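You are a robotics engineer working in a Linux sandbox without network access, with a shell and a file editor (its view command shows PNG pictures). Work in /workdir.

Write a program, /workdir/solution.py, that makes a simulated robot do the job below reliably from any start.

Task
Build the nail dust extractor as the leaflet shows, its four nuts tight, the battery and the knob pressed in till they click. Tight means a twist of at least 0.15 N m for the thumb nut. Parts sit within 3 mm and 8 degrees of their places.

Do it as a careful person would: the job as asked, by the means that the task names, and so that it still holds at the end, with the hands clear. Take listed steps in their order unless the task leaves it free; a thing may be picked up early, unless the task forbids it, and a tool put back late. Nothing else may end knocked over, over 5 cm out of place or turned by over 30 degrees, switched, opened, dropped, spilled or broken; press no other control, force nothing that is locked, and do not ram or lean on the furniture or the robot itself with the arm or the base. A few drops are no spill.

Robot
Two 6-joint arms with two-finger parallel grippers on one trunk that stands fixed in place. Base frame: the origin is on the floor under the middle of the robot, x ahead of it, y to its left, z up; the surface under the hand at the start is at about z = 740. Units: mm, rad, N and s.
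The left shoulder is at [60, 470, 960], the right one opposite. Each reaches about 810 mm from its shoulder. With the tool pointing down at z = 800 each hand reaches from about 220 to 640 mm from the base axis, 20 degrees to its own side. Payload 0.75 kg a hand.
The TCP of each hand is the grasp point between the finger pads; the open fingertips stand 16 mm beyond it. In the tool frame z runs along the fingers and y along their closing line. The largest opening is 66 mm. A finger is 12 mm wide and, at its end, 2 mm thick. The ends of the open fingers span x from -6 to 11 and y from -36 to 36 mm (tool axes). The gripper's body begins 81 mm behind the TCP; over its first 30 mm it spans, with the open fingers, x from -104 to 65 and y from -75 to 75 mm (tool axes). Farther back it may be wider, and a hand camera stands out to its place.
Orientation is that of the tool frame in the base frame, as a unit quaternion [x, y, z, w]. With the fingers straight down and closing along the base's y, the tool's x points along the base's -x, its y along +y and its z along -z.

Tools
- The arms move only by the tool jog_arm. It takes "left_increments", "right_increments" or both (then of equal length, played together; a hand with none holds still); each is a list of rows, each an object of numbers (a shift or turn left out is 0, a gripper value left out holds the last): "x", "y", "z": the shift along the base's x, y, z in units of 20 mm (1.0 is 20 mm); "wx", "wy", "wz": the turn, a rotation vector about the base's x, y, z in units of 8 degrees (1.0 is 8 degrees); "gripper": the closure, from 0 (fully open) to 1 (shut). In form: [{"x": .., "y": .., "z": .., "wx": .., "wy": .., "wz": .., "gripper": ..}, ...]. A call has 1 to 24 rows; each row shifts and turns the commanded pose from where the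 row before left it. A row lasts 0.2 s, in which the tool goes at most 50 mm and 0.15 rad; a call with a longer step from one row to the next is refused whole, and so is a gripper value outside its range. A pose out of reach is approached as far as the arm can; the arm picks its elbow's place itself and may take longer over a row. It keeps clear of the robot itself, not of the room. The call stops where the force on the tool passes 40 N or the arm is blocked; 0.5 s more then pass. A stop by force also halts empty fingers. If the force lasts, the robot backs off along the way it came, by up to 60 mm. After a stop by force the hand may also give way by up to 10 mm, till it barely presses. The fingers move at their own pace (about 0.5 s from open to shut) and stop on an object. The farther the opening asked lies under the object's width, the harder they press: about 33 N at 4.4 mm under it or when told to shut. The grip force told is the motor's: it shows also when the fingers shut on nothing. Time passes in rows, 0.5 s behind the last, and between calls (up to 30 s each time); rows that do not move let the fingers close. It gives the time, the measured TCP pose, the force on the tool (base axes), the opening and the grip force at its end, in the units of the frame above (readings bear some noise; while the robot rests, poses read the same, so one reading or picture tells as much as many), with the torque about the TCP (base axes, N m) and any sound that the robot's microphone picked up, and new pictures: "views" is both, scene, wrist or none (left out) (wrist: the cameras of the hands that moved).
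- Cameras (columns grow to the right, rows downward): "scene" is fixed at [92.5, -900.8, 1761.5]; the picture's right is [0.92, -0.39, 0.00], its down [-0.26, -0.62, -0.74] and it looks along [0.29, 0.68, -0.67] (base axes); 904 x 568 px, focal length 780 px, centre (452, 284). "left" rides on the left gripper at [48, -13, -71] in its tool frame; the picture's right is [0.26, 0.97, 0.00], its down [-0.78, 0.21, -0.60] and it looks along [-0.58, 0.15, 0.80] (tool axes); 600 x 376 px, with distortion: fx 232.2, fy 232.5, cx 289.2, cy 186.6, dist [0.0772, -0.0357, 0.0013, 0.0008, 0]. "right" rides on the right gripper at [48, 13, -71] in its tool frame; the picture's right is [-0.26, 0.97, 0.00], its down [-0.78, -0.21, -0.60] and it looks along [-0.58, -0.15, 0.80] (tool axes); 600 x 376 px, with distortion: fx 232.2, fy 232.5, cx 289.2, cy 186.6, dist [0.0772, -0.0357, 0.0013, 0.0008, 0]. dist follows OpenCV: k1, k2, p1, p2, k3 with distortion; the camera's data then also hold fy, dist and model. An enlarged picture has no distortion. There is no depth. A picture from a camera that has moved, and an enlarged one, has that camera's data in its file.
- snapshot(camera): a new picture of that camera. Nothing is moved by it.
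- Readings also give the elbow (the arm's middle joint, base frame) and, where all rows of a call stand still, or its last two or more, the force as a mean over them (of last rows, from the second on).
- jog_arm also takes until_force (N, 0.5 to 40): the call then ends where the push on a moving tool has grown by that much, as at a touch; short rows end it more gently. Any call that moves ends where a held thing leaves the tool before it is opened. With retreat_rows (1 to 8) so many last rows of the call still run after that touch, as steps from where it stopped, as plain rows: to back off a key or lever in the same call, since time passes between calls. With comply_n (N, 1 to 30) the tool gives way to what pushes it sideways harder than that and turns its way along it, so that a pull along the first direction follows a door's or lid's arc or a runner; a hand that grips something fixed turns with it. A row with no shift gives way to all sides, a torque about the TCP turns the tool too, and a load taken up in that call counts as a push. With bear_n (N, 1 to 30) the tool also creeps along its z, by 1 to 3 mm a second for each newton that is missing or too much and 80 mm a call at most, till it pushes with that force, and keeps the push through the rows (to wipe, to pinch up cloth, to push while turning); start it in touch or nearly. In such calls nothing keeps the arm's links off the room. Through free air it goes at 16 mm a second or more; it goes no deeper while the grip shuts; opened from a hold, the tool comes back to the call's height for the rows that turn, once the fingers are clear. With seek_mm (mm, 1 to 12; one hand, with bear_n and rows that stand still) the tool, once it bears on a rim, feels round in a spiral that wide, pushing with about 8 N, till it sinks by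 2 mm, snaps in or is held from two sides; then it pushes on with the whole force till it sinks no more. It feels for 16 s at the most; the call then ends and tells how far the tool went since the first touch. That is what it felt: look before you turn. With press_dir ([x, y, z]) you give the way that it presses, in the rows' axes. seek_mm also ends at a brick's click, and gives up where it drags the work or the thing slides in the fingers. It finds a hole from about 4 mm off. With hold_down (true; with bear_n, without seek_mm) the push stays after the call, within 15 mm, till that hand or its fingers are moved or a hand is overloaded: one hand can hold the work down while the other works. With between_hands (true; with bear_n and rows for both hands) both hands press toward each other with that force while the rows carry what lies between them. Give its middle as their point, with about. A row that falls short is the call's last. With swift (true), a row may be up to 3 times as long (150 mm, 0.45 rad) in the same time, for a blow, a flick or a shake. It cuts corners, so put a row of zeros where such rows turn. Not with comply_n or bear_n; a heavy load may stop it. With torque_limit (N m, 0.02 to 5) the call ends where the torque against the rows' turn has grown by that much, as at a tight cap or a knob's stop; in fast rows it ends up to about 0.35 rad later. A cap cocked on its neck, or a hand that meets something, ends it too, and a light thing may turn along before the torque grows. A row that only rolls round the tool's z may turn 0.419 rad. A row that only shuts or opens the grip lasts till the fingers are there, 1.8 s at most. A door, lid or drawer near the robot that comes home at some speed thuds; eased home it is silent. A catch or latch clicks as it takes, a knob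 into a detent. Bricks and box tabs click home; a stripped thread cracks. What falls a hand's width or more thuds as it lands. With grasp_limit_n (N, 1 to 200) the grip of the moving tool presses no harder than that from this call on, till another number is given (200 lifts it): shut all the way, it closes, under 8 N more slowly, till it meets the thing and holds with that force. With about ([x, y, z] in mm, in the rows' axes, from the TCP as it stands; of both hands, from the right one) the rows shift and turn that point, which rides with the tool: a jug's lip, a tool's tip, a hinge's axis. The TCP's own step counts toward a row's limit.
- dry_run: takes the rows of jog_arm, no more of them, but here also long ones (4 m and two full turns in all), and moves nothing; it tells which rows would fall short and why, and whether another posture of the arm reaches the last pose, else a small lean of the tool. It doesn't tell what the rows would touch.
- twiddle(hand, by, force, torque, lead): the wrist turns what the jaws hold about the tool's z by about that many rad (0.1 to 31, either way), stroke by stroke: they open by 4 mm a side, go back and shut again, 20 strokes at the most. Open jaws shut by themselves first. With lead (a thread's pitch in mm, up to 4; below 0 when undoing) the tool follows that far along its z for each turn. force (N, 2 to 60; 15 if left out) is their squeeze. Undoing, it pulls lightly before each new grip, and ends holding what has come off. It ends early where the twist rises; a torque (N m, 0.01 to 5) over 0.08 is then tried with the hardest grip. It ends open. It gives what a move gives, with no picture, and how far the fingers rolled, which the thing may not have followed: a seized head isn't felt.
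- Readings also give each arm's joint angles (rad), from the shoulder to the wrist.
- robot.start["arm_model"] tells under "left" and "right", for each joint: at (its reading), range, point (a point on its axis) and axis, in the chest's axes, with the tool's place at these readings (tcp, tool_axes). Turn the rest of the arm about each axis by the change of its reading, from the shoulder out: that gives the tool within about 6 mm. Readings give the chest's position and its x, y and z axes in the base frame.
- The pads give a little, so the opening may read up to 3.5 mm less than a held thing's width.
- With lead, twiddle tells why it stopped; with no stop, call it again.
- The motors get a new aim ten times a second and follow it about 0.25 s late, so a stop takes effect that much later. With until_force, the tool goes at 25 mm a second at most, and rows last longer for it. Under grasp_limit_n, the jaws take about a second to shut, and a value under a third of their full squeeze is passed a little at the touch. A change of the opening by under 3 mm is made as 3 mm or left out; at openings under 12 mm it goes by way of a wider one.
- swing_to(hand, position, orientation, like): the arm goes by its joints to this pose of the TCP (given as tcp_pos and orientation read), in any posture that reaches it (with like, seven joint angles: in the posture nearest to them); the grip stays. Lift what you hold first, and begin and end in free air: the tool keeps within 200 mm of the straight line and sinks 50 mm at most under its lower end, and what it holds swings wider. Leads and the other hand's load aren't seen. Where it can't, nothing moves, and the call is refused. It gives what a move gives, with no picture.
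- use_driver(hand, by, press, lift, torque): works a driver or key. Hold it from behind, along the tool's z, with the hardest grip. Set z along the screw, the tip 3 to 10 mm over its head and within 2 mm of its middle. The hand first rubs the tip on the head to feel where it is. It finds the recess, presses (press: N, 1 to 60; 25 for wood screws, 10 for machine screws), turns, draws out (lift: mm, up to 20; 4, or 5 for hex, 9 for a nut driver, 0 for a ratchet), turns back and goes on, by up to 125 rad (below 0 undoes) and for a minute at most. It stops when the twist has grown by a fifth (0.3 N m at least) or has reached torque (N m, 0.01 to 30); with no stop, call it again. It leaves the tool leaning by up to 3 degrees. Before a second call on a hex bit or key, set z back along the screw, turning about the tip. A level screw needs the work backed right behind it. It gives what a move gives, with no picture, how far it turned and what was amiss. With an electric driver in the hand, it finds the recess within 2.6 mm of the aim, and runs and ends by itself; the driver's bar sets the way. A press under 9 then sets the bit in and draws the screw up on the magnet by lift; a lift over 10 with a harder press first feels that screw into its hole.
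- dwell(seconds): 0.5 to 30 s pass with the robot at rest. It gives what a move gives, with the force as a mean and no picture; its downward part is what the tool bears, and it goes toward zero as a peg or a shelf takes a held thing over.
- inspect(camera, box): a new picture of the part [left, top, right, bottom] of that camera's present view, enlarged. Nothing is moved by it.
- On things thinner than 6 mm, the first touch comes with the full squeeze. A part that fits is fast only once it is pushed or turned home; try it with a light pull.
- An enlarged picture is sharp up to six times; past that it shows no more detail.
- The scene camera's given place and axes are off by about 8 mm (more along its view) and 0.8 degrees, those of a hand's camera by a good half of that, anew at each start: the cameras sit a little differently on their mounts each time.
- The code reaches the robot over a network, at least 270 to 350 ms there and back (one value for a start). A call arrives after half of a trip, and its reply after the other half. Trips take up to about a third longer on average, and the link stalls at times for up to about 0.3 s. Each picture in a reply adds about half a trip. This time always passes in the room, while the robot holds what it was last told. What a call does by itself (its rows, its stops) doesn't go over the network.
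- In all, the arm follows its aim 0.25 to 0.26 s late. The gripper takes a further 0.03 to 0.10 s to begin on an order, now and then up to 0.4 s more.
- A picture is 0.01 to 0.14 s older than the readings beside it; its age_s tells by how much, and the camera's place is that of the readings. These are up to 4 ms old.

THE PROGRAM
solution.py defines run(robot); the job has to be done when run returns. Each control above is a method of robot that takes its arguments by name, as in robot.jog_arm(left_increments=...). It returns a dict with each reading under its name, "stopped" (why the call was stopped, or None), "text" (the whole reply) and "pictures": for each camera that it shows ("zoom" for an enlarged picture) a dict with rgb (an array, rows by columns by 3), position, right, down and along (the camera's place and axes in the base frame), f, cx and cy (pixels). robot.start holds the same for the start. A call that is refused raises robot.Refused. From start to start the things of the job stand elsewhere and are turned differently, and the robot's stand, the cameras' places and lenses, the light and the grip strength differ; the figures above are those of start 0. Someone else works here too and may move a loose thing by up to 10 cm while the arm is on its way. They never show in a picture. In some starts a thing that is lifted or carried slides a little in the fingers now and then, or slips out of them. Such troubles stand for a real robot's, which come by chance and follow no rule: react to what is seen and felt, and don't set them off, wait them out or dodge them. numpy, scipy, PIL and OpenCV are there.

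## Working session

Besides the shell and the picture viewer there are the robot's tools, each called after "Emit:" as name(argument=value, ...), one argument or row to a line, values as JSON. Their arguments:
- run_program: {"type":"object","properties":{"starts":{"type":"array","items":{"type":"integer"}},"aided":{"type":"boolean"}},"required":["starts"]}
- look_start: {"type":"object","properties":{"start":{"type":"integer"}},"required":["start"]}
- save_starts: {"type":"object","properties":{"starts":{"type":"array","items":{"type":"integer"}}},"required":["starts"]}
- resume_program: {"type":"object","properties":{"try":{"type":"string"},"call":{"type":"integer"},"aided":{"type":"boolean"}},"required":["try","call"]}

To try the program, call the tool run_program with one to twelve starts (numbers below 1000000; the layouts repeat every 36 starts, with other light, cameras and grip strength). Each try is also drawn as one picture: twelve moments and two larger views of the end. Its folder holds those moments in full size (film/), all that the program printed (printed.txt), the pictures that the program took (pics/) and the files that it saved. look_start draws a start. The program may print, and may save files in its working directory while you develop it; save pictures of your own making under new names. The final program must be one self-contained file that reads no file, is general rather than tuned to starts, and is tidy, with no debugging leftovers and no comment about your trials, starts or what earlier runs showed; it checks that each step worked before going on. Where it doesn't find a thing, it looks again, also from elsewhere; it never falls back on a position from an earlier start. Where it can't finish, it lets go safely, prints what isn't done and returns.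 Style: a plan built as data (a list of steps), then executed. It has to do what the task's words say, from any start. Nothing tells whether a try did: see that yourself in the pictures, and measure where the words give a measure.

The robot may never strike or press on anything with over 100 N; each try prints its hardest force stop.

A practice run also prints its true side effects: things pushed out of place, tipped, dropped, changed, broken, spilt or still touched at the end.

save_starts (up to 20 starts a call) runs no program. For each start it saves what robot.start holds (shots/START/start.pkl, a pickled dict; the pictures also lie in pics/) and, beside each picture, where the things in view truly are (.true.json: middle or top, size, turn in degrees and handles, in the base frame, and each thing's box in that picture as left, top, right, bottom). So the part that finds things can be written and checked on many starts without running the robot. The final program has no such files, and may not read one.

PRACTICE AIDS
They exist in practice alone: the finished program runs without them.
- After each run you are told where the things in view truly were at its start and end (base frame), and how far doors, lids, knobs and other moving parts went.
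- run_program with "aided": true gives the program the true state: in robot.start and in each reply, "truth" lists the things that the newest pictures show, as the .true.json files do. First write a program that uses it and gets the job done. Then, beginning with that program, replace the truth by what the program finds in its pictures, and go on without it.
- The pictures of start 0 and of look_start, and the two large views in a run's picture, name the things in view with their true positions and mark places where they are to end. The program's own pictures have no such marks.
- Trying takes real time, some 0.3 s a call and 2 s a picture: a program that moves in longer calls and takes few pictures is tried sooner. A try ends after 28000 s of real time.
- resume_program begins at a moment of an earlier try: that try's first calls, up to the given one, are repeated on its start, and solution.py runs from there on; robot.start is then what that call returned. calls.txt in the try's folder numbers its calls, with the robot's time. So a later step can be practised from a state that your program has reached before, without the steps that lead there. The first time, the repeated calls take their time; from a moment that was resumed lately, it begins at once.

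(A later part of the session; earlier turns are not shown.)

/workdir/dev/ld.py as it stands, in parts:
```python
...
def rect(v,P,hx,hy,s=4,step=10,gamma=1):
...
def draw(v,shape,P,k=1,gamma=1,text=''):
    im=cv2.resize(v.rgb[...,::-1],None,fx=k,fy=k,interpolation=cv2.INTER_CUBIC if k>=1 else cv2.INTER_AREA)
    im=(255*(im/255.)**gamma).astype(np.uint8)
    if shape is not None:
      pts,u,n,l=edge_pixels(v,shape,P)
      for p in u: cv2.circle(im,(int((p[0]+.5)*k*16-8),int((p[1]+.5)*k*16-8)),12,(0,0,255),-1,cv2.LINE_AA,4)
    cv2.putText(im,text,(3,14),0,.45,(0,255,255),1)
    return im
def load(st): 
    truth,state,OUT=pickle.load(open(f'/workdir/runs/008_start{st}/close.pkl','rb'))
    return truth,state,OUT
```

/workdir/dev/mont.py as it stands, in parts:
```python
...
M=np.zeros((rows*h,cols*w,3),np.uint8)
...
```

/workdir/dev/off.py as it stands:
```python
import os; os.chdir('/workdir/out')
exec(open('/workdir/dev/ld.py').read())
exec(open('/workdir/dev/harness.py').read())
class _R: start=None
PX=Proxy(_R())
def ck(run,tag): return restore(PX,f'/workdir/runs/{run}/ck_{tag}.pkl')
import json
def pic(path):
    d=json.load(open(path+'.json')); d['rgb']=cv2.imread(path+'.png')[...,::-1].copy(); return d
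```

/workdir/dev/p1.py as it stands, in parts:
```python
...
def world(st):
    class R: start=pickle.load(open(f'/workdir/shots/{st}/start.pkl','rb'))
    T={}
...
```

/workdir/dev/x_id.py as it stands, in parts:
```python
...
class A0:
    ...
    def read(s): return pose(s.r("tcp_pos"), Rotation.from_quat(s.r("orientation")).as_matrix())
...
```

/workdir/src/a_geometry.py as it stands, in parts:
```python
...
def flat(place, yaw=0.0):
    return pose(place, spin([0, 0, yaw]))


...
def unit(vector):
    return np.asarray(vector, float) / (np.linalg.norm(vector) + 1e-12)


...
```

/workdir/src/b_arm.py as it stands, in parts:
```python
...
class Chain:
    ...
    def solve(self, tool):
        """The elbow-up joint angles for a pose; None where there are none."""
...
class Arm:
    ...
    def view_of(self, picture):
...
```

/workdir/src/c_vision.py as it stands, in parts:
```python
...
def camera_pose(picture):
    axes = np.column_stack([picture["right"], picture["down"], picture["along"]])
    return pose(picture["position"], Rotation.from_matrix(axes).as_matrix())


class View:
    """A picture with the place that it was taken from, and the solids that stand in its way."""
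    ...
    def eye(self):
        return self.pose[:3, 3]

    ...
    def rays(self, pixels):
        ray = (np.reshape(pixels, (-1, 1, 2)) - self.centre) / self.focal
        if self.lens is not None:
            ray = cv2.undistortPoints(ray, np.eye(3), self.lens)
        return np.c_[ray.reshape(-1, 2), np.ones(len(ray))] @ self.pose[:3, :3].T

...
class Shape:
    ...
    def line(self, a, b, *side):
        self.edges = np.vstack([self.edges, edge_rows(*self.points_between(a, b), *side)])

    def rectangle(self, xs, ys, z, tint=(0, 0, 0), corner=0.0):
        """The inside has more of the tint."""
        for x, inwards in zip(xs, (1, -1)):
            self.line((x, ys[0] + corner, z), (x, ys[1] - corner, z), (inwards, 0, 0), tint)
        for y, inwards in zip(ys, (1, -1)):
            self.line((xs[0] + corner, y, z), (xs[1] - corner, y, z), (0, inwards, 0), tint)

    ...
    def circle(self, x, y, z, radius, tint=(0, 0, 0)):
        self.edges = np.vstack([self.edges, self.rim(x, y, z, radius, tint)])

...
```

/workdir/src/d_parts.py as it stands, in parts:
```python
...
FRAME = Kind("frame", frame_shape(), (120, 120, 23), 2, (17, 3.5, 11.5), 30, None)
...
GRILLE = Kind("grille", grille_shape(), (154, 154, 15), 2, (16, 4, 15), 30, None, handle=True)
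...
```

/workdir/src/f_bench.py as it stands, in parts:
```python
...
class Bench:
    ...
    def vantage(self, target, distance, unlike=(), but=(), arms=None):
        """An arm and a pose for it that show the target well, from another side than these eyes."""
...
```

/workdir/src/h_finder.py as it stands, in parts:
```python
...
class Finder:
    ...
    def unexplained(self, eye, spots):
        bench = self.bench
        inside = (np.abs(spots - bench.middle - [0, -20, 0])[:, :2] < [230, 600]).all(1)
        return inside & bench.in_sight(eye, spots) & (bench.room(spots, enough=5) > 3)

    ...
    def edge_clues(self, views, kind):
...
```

View /workdir/runs/027_start1/film.png

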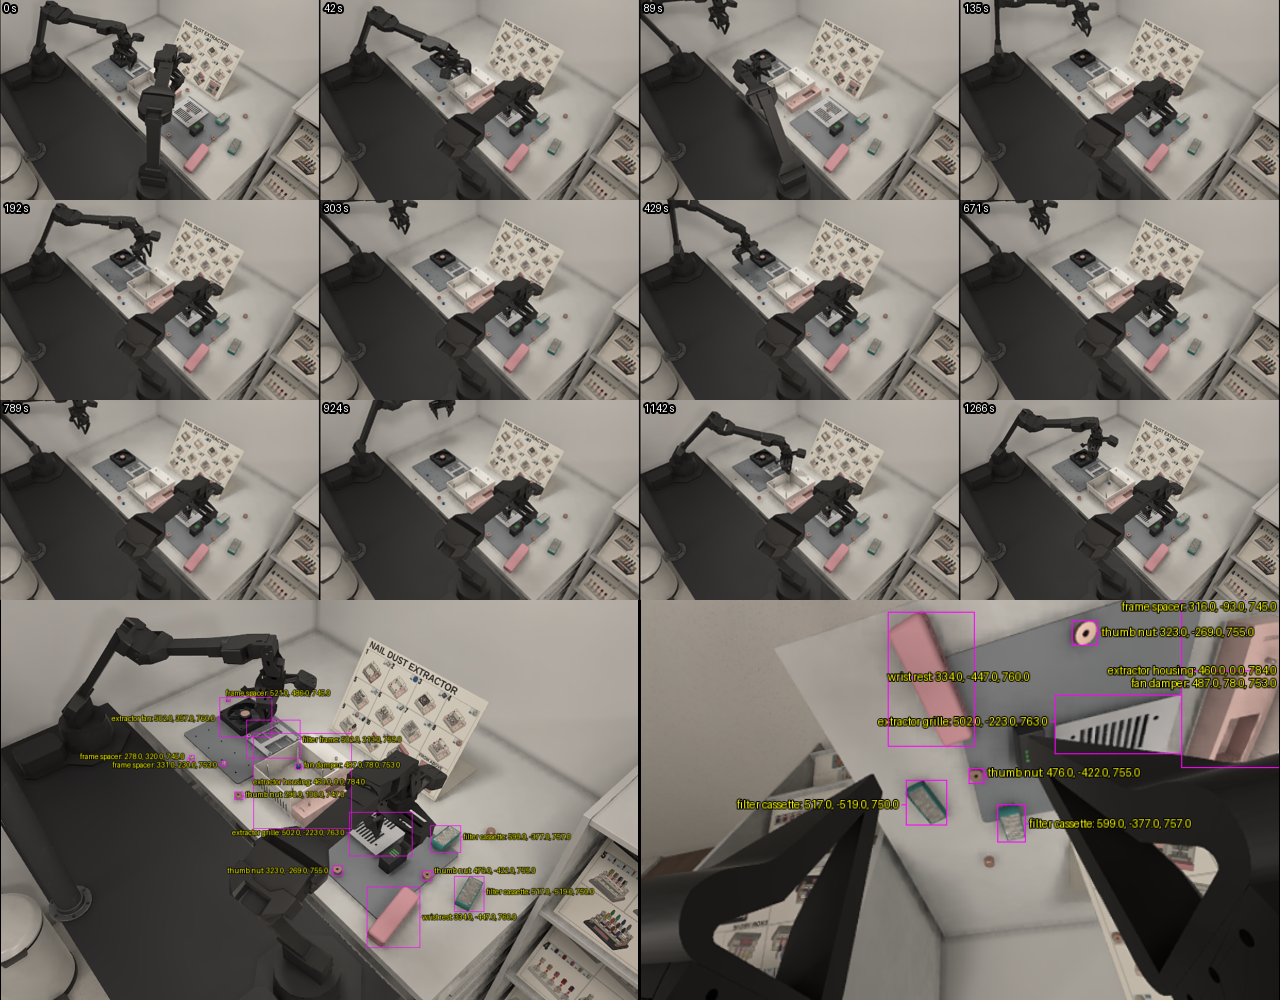

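```bash
cd /workdir && cat > dev/a2.py <<'E'
import json,glob,numpy as np,cv2
pts=[]
for st in range(36):
    seen={}
    for c in ('scene','left','right'):
        d=json.load(open(f'/workdir/shots/{st}/pics/000_{c}.true.json'))
        for t in d: seen[(t['name'],tuple(t['centre']))]=t
    h=[t for t in seen.values() if t['name']=='extractor housing'][0]
    for t in seen.values():
        if t is not h: pts.append((st,t['name'],t['centre'][0]-h['centre'][0],t['centre'][1]-h['centre'][1],t['centre'][0],t['centre'][1]))
A=np.array([p[2:] for p in pts]); print(A.min(0),A.max(0))
for p in sorted(pts,key=lambda p:-p[2])[:25]: print(p)
im=np.full((700,1300,3),255,np.uint8)
col={'fan damper':(255,0,0),'frame spacer':(0,200,200),'thumb nut':(0,100,255)}
for p in pts: cv2.circle(im,(int(650-p[3]),int(350-p[2])),3,col.get(p[1],(0,0,0)),-1)
cv2.rectangle(im,(650-108,350-107),(650+108,350+107),(0,0,255))
for x in range(-300,301,100): cv2.line(im,(0,350-x),(1300,350-x),(200,200,200))
for x in range(-600,601,100): cv2.line(im,(650-x,0),(650-x,700),(200,200,200))
cv2.imwrite('/workdir/out/a.png',im)
E
python dev/a2.py
```

```text
Traceback (most recent call last):
  File "/workdir/dev/a2.py", line 7, in <module>
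    for t in d: seen[(t['name'],tuple(t['centre']))]=t
                      ~^^^^^^^^
TypeError: string indices must be integers, not 'str'
```

View /workdir/out/a.png

```text
The path /workdir/out/a.png does not exist. Please provide a valid path.
```

```bash
cd /workdir && sed -i "s/for t in d: seen/for t in d['things']: seen/" dev/a2.py && python dev/a2.py
```

```text
[-243. -547.  259. -540.] [247. 538. 731. 697.]
(3, 'filter cassette', 247.0, -316.0, 707.0, -266.0)
(27, 'filter cassette', 246.0, -395.0, 718.0, -404.0)
(9, 'filter cassette', 237.0, -496.0, 679.0, -399.0)
(5, 'filter cassette', 225.0, -369.0, 731.0, -327.0)
(24, 'filter cassette', 222.0, -501.0, 673.0, -397.0)
(34, 'frame spacer', 212.0, 389.0, 672.0, 378.0)
(22, 'filter cassette', 210.0, -286.0, 678.0, -192.0)
(25, 'filter cassette', 207.0, -464.0, 694.0, -461.0)
(8, 'frame spacer', 191.0, 207.0, 660.0, 300.0)
(31, 'frame spacer', 191.0, 192.0, 653.0, 285.0)
(19, 'extractor fan', 187.0, 422.0, 700.0, 467.0)
(23, 'frame spacer', 185.0, 124.0, 685.0, 162.0)
(25, 'fan damper', 181.0, 164.0, 668.0, 167.0)
(0, 'frame spacer', 173.0, 139.0, 684.0, 294.0)
(0, 'filter cassette', 172.0, -446.0, 683.0, -291.0)
(3, 'fan damper', 172.0, 67.0, 632.0, 117.0)
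(17, 'filter cassette', 172.0, -432.0, 601.0, -425.0)
(2, 'filter cassette', 170.0, -437.0, 680.0, -387.0)
(31, 'fan damper', 167.0, 110.0, 629.0, 203.0)
(27, 'frame spacer', 160.0, 88.0, 632.0, 79.0)
(28, 'filter cassette', 160.0, -512.0, 670.0, -362.0)
(13, 'filter cassette', 159.0, -425.0, 619.0, -225.0)
(16, 'fan damper', 159.0, 72.0, 664.0, 120.0)
(1, 'thumb nut', 158.0, -102.0, 618.0, -102.0)
(25, 'fan damper', 156.0, 65.0, 643.0, 68.0)
```

View /workdir/out/a.png

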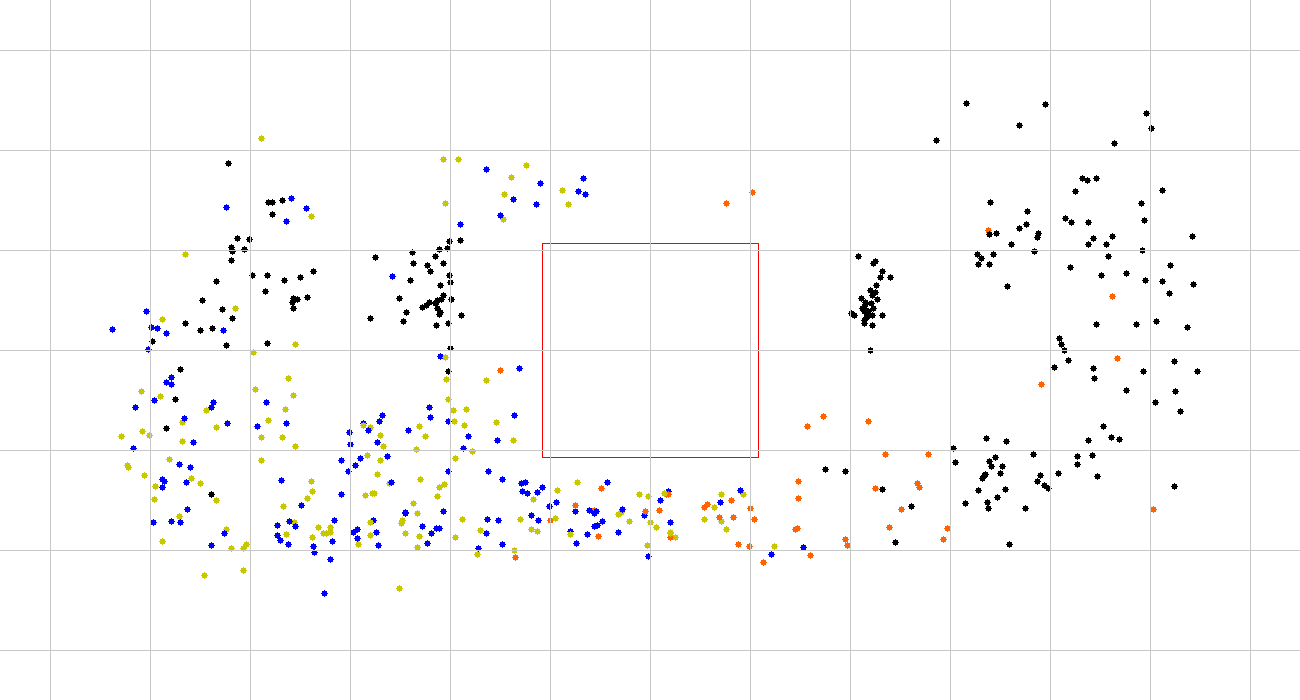

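```bash
cd /workdir && cat dev/l2.py dev/mont.py dev/plot.py | cut -c1-220; cat > dev/a3.py <<'E'
import cv2,numpy as np
ims=[cv2.resize(cv2.imread(f'/workdir/shots/{s}/pics/000_scene.png')[0:440,230:904],None,fx=.95,fy=.95) for s in (1,3,9,8,27,34)]
cv2.imwrite('/workdir/out/a.png',np.vstack([np.hstack(ims[i:i+2]) for i in (0,2,4)]))
E
python dev/a3.py
```

```text
exec(open('/workdir/dev/ld.py').read())
import json
ims=[]
for st in [int(a) for a in sys.argv[1:]]:
    s=pickle.load(open(f'shots/{st}/start.pkl','rb')); p=s['pictures']['scene']; v=View(p,camera_pose(p))
    tr=json.load(open(glob.glob(f'shots/{st}/pics/*scene*.true.json')[0])); tr=[x for x in tr.values() if isinstance(x,list)][0]
    h=[t for t in tr if 'housing' in t['name']][0]; c=h['centre']
    im=rect(v,flat([550,50,740],-np.pi/2),850,450,.5,100)
    cv2.putText(im,f"{st} {c[:2]}",(5,20),0,.6,(0,255,255),2); ims.append(im)
tile(ims,2,'out/m1.png')
import sys,cv2,numpy as np
# mont.py out cols scale files...
out,cols,sc=sys.argv[1],int(sys.argv[2]),float(sys.argv[3])
ims=[]
for f in sys.argv[4:]:
    im=cv2.imread(f); im=cv2.resize(im,None,fx=sc,fy=sc,interpolation=cv2.INTER_AREA if sc<1 else cv2.INTER_CUBIC)
    cv2.putText(im,f.split('/')[-1][:-4],(3,14),0,.5,(0,255,255),1); ims.append(im)
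h=max(i.shape[0] for i in ims); w=max(i.shape[1] for i in ims)
rows=(len(ims)+cols-1)//cols
M=np.zeros((rows*h,cols*w,3),np.uint8)
for k,i in enumerate(ims): M[k//cols*h:k//cols*h+i.shape[0],k%cols*w:k%cols*w+i.shape[1]]=i
cv2.imwrite(out,M)
import cv2,numpy as np
COL=[(200,0,0),(0,0,220),(0,150,0),(0,150,200),(150,0,150),(150,150,0),(0,0,0),(120,120,120)]
def plot(series,title='',w=400,h=260,line=True):
    im=np.full((h,w,3),255,np.uint8)
    X=np.concatenate([np.asarray(s[0],float) for s in series]);Y=np.concatenate([np.asarray(s[1],float) for s in series])
    x0,x1,y0,y1=X.min(),X.max()+1e-9,Y.min(),Y.max()+1e-9
    f=lambda x,y:(int(40+(x-x0)/(x1-x0)*(w-50)),int(h-20-(y-y0)/(y1-y0)*(h-40)))
    if y0<0<y1: cv2.line(im,f(x0,0),f(x1,0),(200,200,200))
    if x0<0<x1: cv2.line(im,f(0,y0),f(0,y1),(200,200,200))
    for k,s in enumerate(series):
        P=[f(x,y) for x,y in zip(s[0],s[1])]
        for i,p in enumerate(P):
            cv2.circle(im,p,2,COL[k%8],-1)
            if i and line: cv2.line(im,P[i-1],p,COL[k%8])
    for t,p in ((f'{y1:.3g}',(0,24)),(f'{y0:.3g}',(0,h-20)),(f'{x0:.3g}',(35,h-5)),(f'{x1:.3g}',(w-45,h-5)),(title,(60,12))): cv2.putText(im,t,p,0,.4,(0,0,0))
    return im
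def grid(ims,cols,fn=None):
    h=max(i.shape[0] for i in ims); w=max(i.shape[1] for i in ims)
    M=np.zeros(((len(ims)+cols-1)//cols*h,cols*w,3),np.uint8)
    for k,i in enumerate(ims): M[k//cols*h:k//cols*h+i.shape[0],k%cols*w:k%cols*w+i.shape[1]]=i
    if fn: cv2.imwrite(fn,M)
    return M
```

View /workdir/out/a.png

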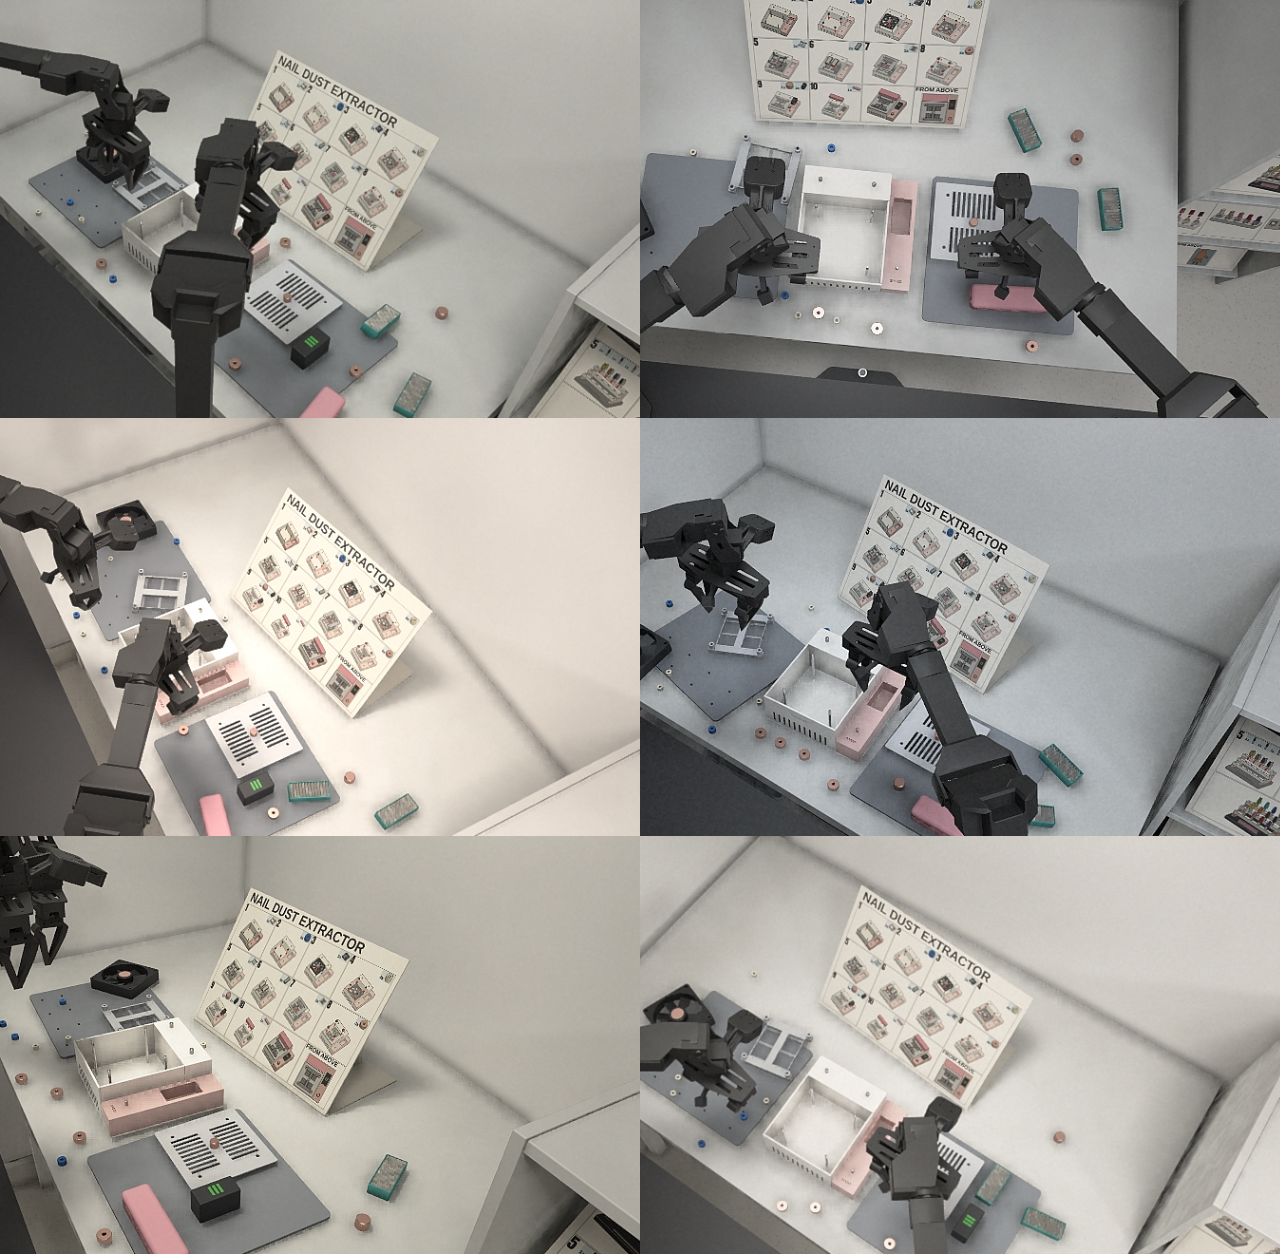

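```bash
cd /workdir && cat > dev/a4.py <<'E'
exec(open('/workdir/dev/ld.py').read())
import json
ims=[]
for st in range(36):
    s=pickle.load(open(f'/workdir/shots/{st}/start.pkl','rb')); p=s['pictures']['scene']; v=View(p,camera_pose(p))
    tr=json.load(open(f'/workdir/shots/{st}/pics/000_scene.true.json'))['things']
    c=[t for t in tr if 'housing' in t['name']][0]['centre']
    im=rect(v,flat([c[0],c[1],740],-np.pi/2),650,320,.37,100)
    cv2.putText(im,f"{st}",(5,20),0,.6,(0,255,255),2); ims.append(im)
tile(ims[:18],3,'/workdir/out/a.png'); tile(ims[18:],3,'/workdir/out/b.png')
E
python dev/a4.py
```

```text
(no output)
```

View /workdir/out/a.png

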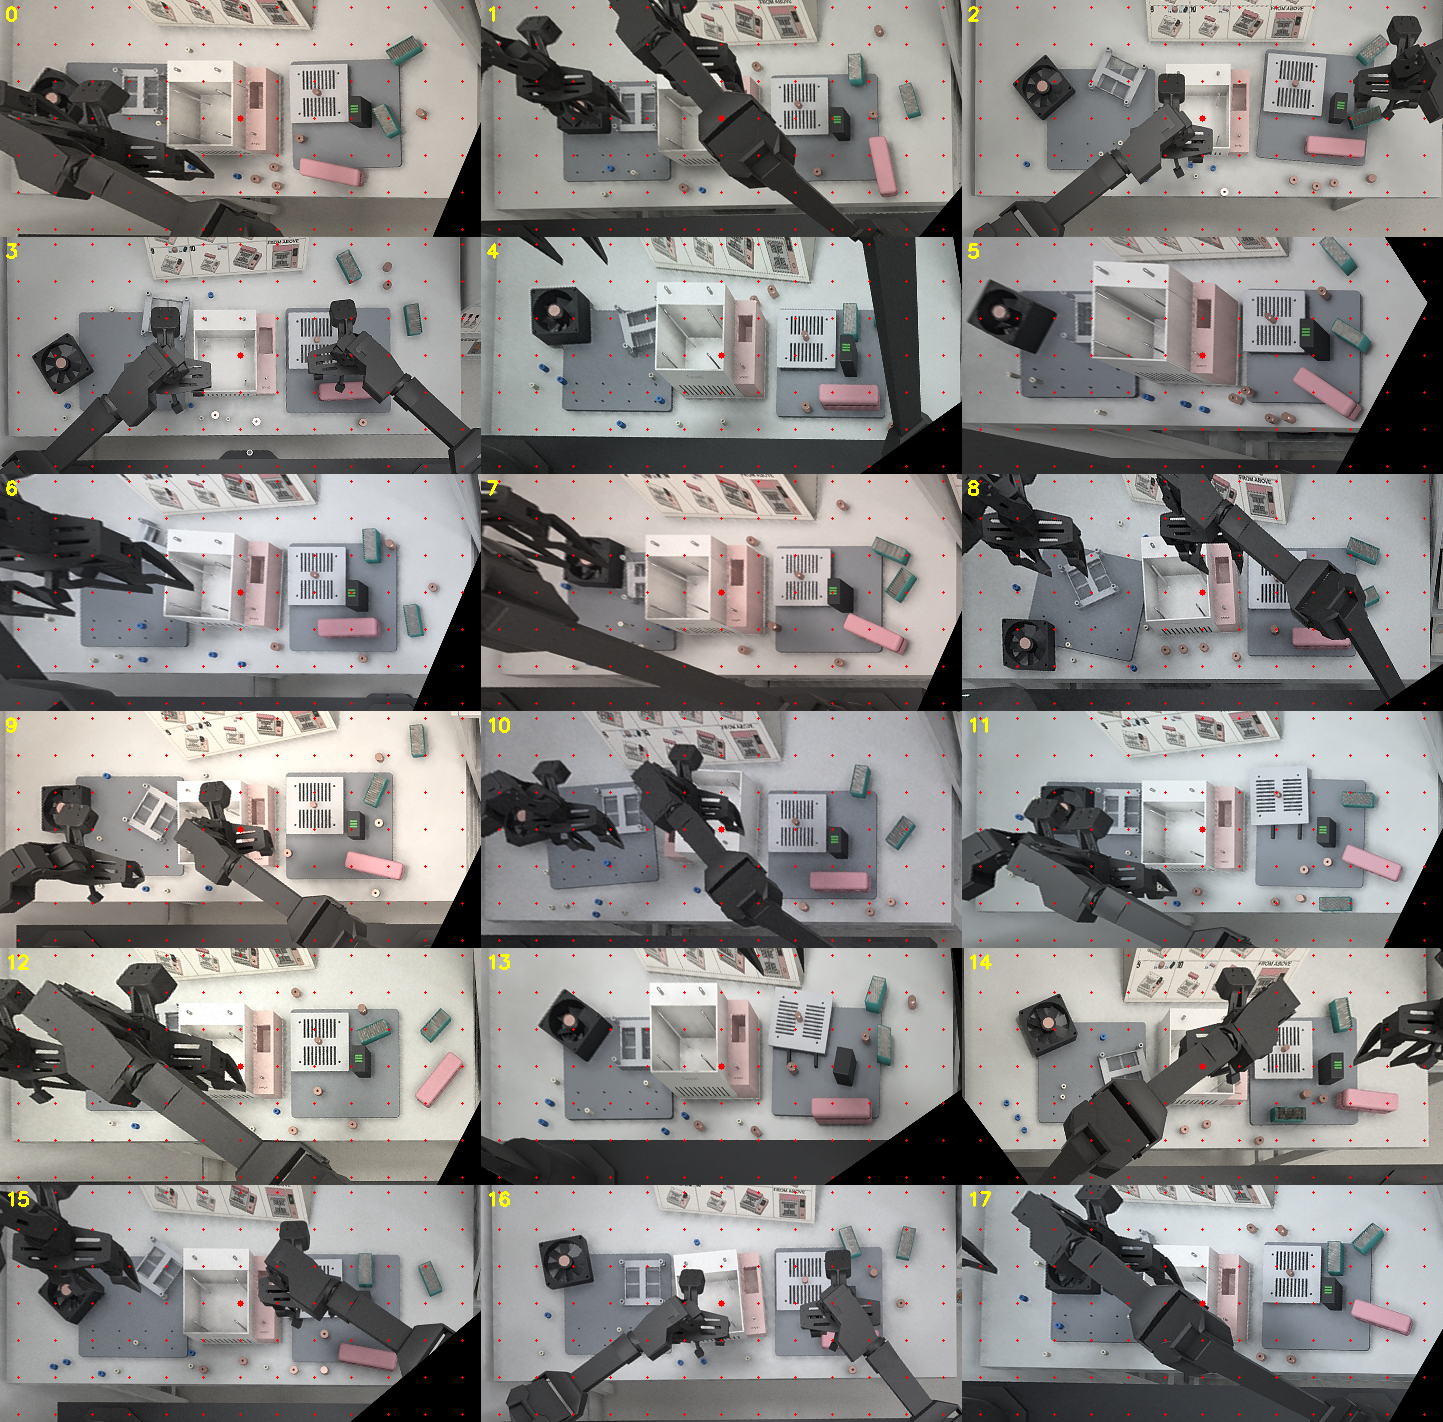

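View /workdir/out/b.png

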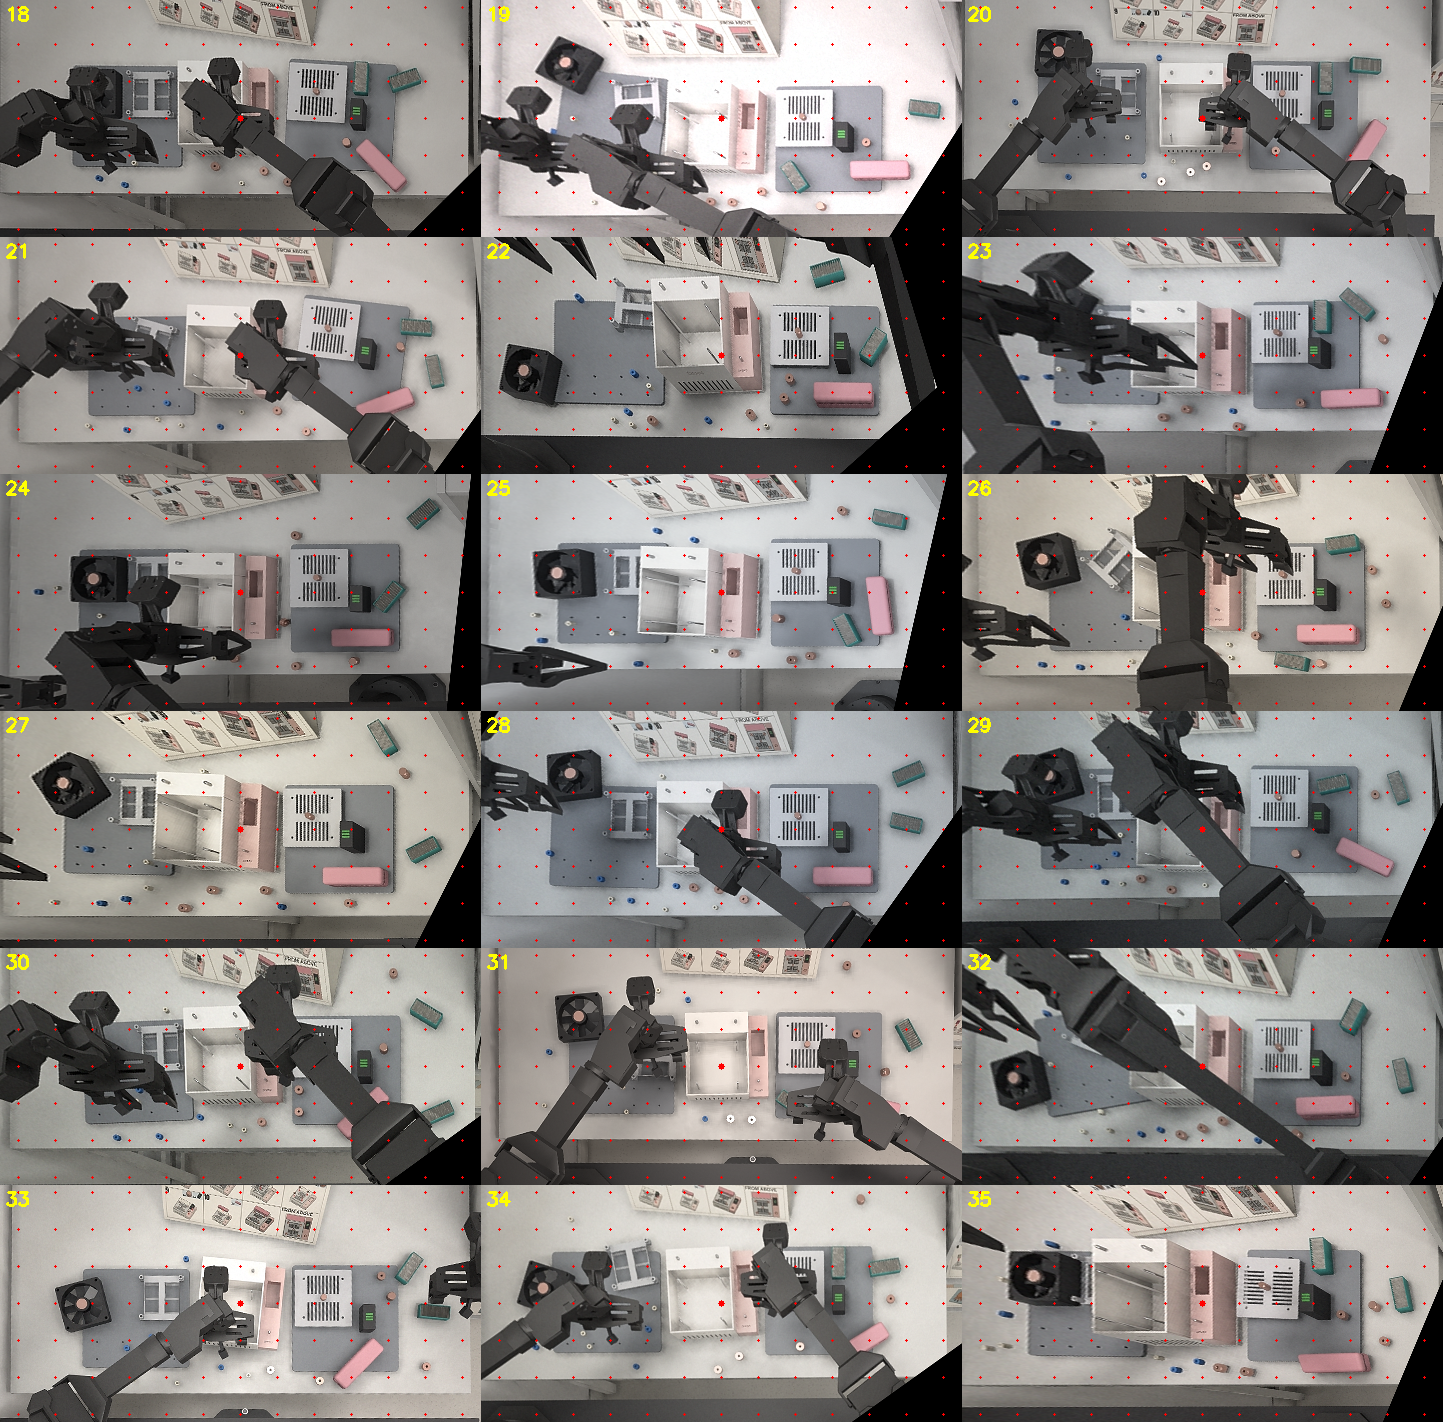

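```bash
cd /workdir && cat >> dev/off.py <<'E'
def views_of(run,w,lo,hi,zoom=False):
    out=[]
    calls={int(l.split()[0]):l.split()[3] for l in open(f'/workdir/runs/{run}/calls.txt')}
    for f in sorted(glob.glob(f'/workdir/runs/{run}/pics/*.json'),key=lambda f:int(f.split('/')[-1].split('_')[0])):
        n,side=f.split('/')[-1][:-5].split('_')[:2]; n=int(n)
        if lo<=n<=hi and side!='scene' and ('zoom' in f)==zoom:
            d=pic(f[:-5]); arm=min(w.bench.arms,key=lambda a:a.side not in f and a.side not in str(d.get('camera')))
            v=arm.view_of(d); v.n=n; out.append(v)
    return out
E
ls runs/027_start2/pics | sort -n | sed -n '1,200p' | grep png | tr '\n' ' '; cat runs/027_start2/pics/009_zoom*.json | head -c 900; sed -n 60,130p runs/027_start2/calls.txt | awk '{printf "%s:%s:%s ",$1,$2,$4}'
```

```text
000_left.png 000_right.png 000_scene.png 006_left.png 009_left.png 010_zoom.png 013_left.png 014_zoom.png 016_left.png 017_zoom.png 020_left.png 021_zoom.png 025_left.png 026_zoom.png 029_left.png 030_zoom.png 032_left.png 033_zoom.png 036_left.png 037_zoom.png 039_left.png 040_zoom.png 045_right.png 046_zoom.png 049_right.png 050_zoom.png 053_right.png 054_zoom.png 056_right.png 057_zoom.png 060_right.png 061_zoom.png 065_right.png 066_zoom.png 069_right.png 070_zoom.png 072_right.png 074_zoom.png 076_right.png 077_zoom.png 080_right.png 082_right.png 084_right.png 087_right.png 091_left.png 093_left.png 096_left.png 098_left.png 100_left.png 103_left.png 105_left.png 110_right.png 114_right.png 118_right.png 120_right.png 123_right.png 125_right.png 127_right.png 131_left.png 133_left.png 136_left.png 138_left.png 142_right.png 144_right.png 146_zoom.png 149_zoom.png 151_zoom.png 154_zoom.png 156_zoom.png 158_zoom.png 162_zoom.png 164_zoom.png 168_zoom.png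 170_zoom.png 172_zoom.png 175_zoom.png 177_zoom.png 179_zoom.png 183_zoom.png 185_zoom.png 187_zoom.png 189_zoom.png 192_zoom.png 194_zoom.png 199_zoom.png 201_zoom.png 204_zoom.png 208_zoom.png 210_zoom.png 212_zoom.png 215_zoom.png 218_zoom.png 220_zoom.png 222_zoom.png 224_zoom.png 226_zoom.png 228_zoom.png 231_zoom.png 233_zoom.png 235_zoom.png 60:106.7:jog_arm 61:107.0:snapshot 62:107.6:inspect 63:112.7:jog_arm 64:113.0:snapshot 65:115.2:jog_arm 66:115.5:snapshot 67:118.4:jog_arm 68:118.7:snapshot 69:121.9:jog_arm 70:122.2:snapshot 71:125.3:jog_arm 72:129.0:jog_arm 73:129.3:snapshot 74:131.5:jog_arm 75:131.8:snapshot 76:134.7:jog_arm 77:135.0:snapshot 78:138.3:jog_arm 79:138.6:snapshot 80:141.0:jog_arm 81:141.3:snapshot 82:144.9:jog_arm 83:145.3:snapshot 84:148.3:jog_arm 85:148.6:snapshot 86:154.5:jog_arm 87:155.7:jog_arm 88:160.9:jog_arm 89:161.3:snapshot 90:167.2:jog_arm 91:171.4:jog_arm 92:171.7:snapshot 93:177.7:jog_arm 94:181.7:jog_arm 95:182.0:snapshot 96:185.4:jog_arm 97:185.7:snapshot 98:190.7:jog_arm 99:191.0:snapshot 100:195.0:jog_arm 101:195.3:snapshot 102:198.6:jog_arm 103:198.9:snapshot 104:204.3:jog_arm 105:209.1:jog_arm 106:209.4:snapshot 107:214.7:jog_arm 108:215.0:snapshot 109:218.6:jog_arm 110:218.9:snapshot 111:221.2:jog_arm 112:221.4:snapshot 113:227.3:jog_arm 114:232.9:jog_arm 115:233.3:snapshot 116:237.3:jog_arm 117:237.6:snapshot 118:241.2:jog_arm 119:241.5:inspect 120:246.2:jog_arm 121:246.5:inspect 122:253.0:jog_arm 123:253.3:inspect 124:259.4:jog_arm 125:259.7:inspect 126:264.0:jog_arm 127:264.3:inspect 128:268.9:jog_arm 129:269.1:inspect 130:273.1:jog_arm cat: 'runs/027_start2/pics/009_zoom*.json': No such file or directory
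```

```bash
cd /workdir && cat runs/027_start2/pics/010_zoom.json; echo; cat runs/027_start2/pics/009_left.json; cat > dev/a5.py <<'E'
exec(open('/workdir/dev/off.py').read())
w=ck('027_start2','00'); b=w.bench
V=views_of('027_start2',w,80,144)
ims=[draw(v,None,None,.6,text=str(v.n)) for v in V]
tile(ims,4,'/workdir/out/a.png')
E
python dev/a5.py
```

```text
{"position": [485.2, 157.0, 1005.5], "right": [-0.4596, 0.8059, -0.3732], "down": [0.8069, 0.5546, 0.2038], "along": [0.3713, -0.2074, -0.9051], "f": 351.7, "cx": 282.1, "cy": 273.7, "age_s": 0.024}
{"position": [484.9, 157.0, 1005.4], "right": [-0.4597, 0.8063, -0.3722], "down": [0.8073, 0.5541, 0.2033], "along": [0.3702, -0.207, -0.9056], "f": 232.2, "cx": 289.2, "cy": 186.6, "fy": 232.5, "dist": [0.0772, -0.0357, 0.0013, 0.0008, 0], "model": "radial", "age_s": 0.04}
```

View /workdir/out/a.png

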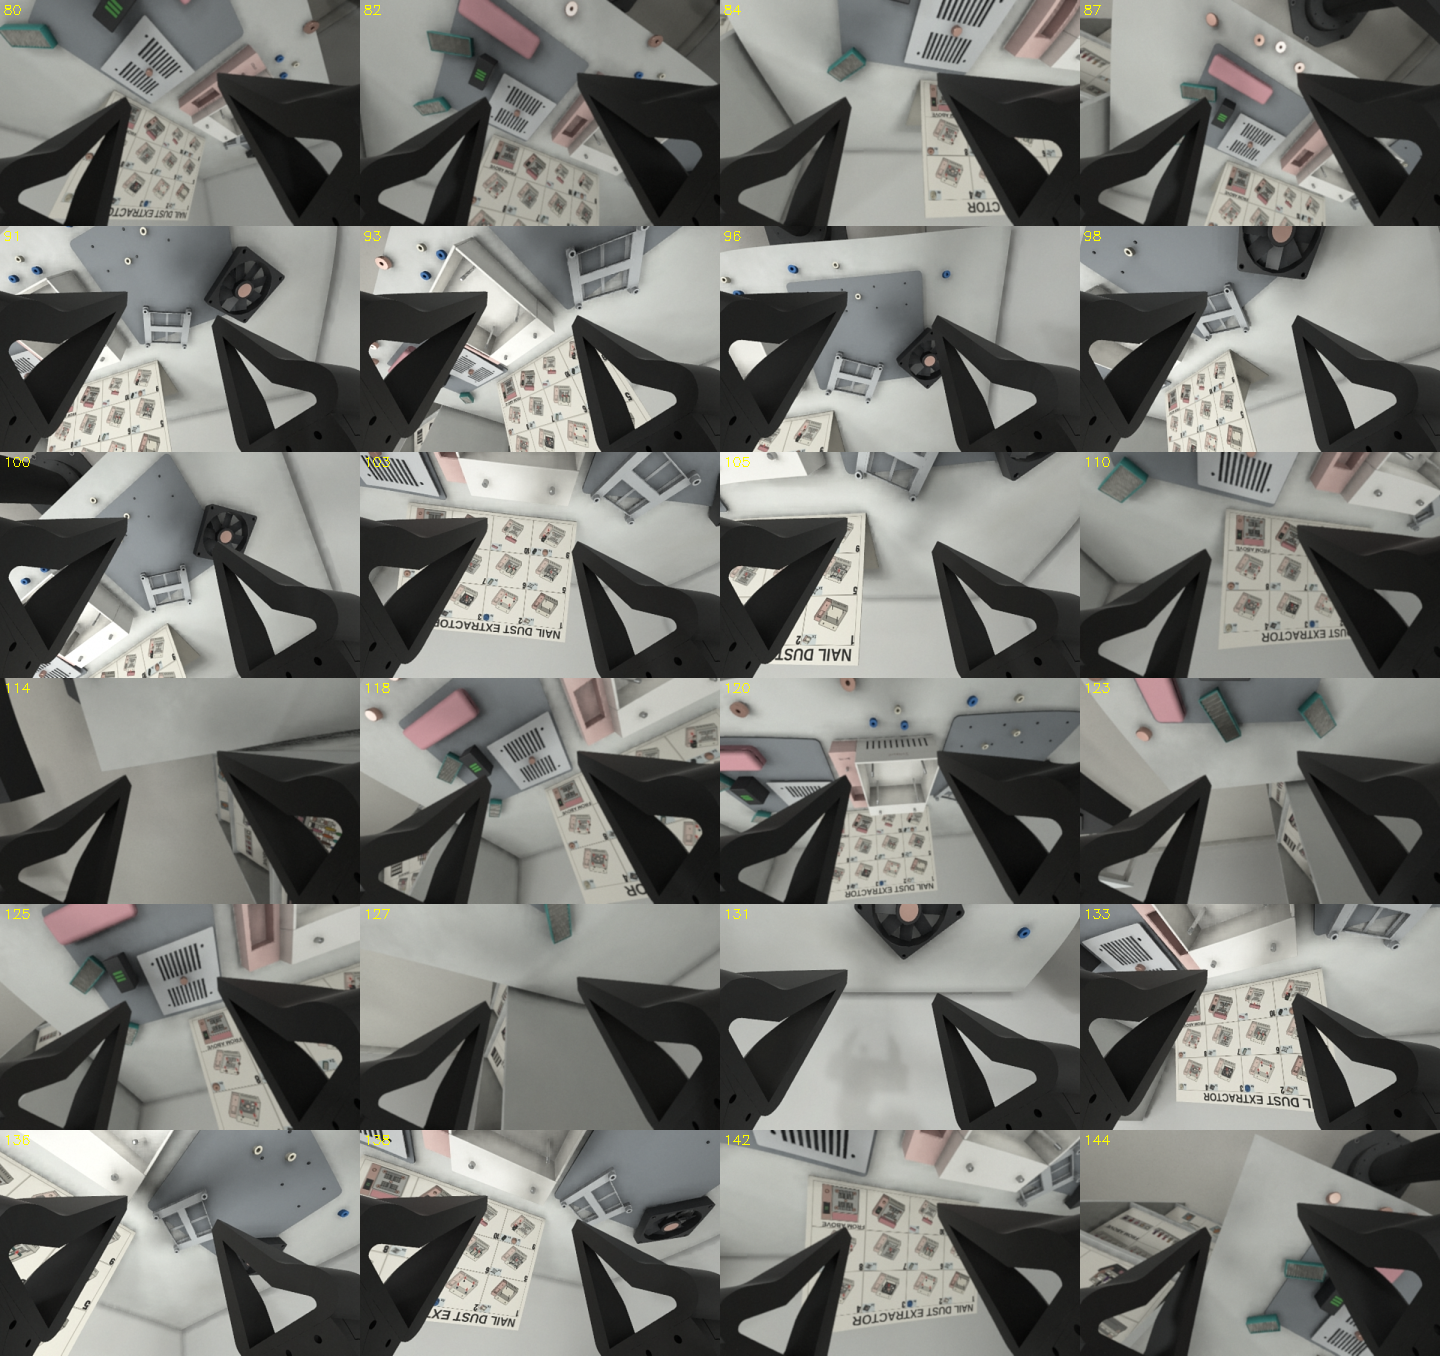

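```bash
cd /workdir && cat > dev/a6.py <<'E'
exec(open('/workdir/dev/off.py').read())
import time
w=ck('027_start2','00'); b=w.bench
V=views_of('027_start2',w,80,144); b.mats=[]
for k in (GRILLE,FRAME):
    t=time.time(); c=sorted(w.finder.edge_clues(V,k),key=lambda c:-c[0]); print(k.name,time.time()-t)
    for s,e,p in c[:8]:
        print('  %.2f'%s,p,w.finder.unexplained(e,p[None]))
    try: print(b.vantage(c[0][2],165+1.9*k.radius)[1][:3,3])
    except Trouble as e: print(e)
# leaflet corners
def tri(obs):
    A=np.zeros((3,3)); y=np.zeros(3)
    for v,p in obs:
        d=unit(v.rays(np.array(p,float))[0]); M=np.eye(3)-np.outer(d,d); A+=M; y+=M@v.eye
    return np.linalg.solve(A,y)
D={v.n:v for v in V}
tile([draw(D[n],None,None,1.2,text=str(n)) for n in (103,142,110,133)],2,'/workdir/out/a.png')
E
python dev/a6.py; python dev/mont.py out/b.png 6 0.4 $(ls runs/027_start2/pics/*zoom.png | awk -F/ '{split($4,a,"_"); if (a[1]+0>144 && a[1]+0<250) print $0}')
```

```text
grille 0.13904953002929688Traceback (most recent call last):
  File "/workdir/dev/a6.py", line 9, in <module>
    try: print(b.vantage(c[0][2],165+1.9*k.radius)[1][:3,3])
                         ~^^^
IndexError: list index out of range
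```

View /workdir/out/b.png

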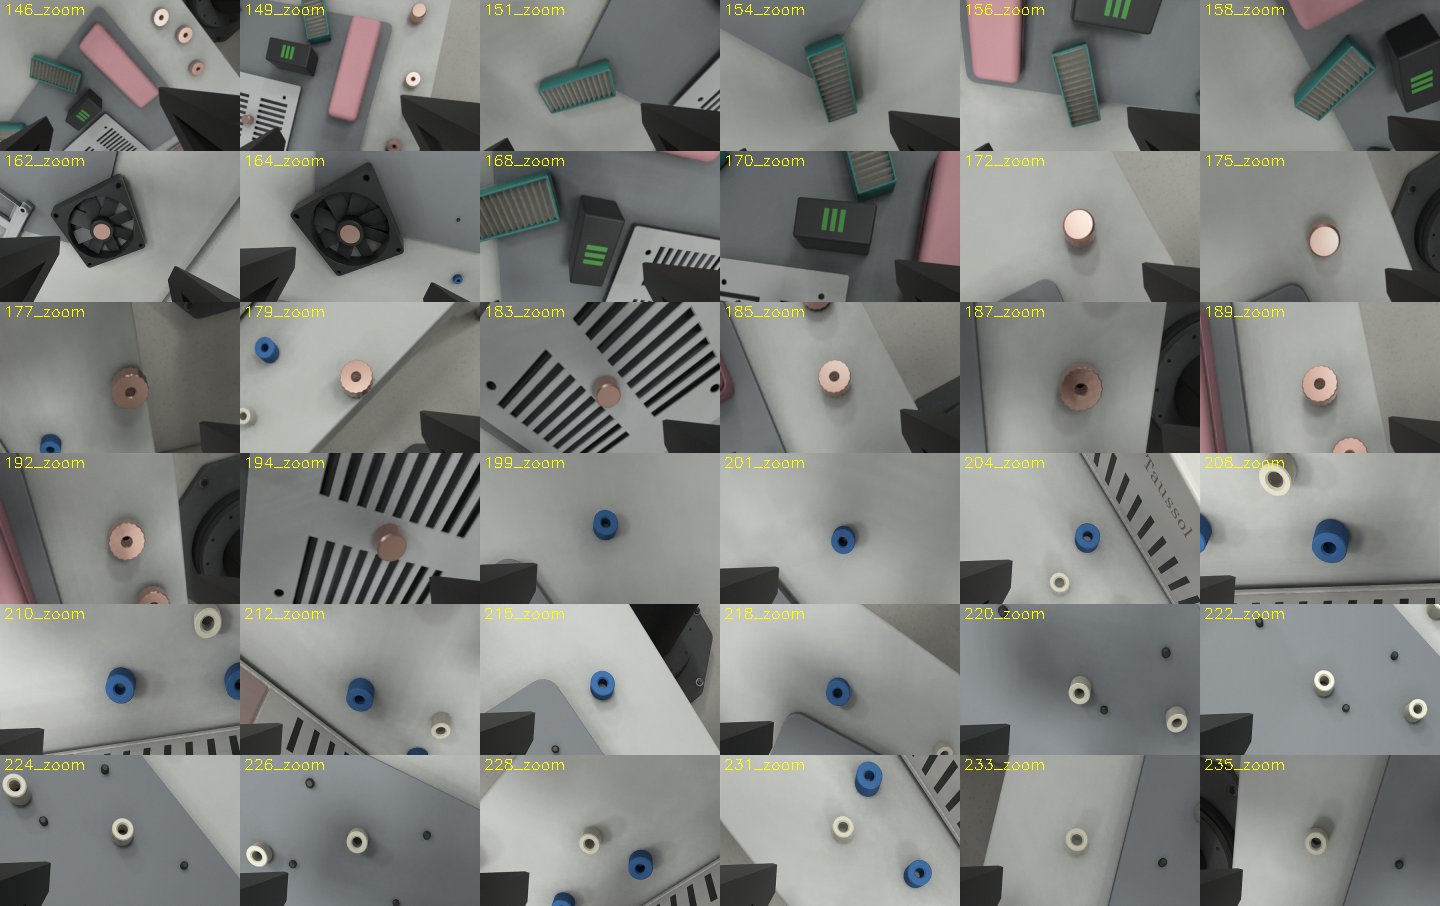

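```bash
cd /workdir && cat > dev/a6.py <<'E'
exec(open('/workdir/dev/off.py').read())
w=ck('027_start2','00'); b=w.bench
V=views_of('027_start2',w,80,144); b.mats=[]
D={v.n:v for v in V}
tile([draw(D[n],None,None,1.2,text=str(n)) for n in (103,142,110,133)],2,'/workdir/out/a.png')
E
python dev/a6.py
```

```text
(no output)
```

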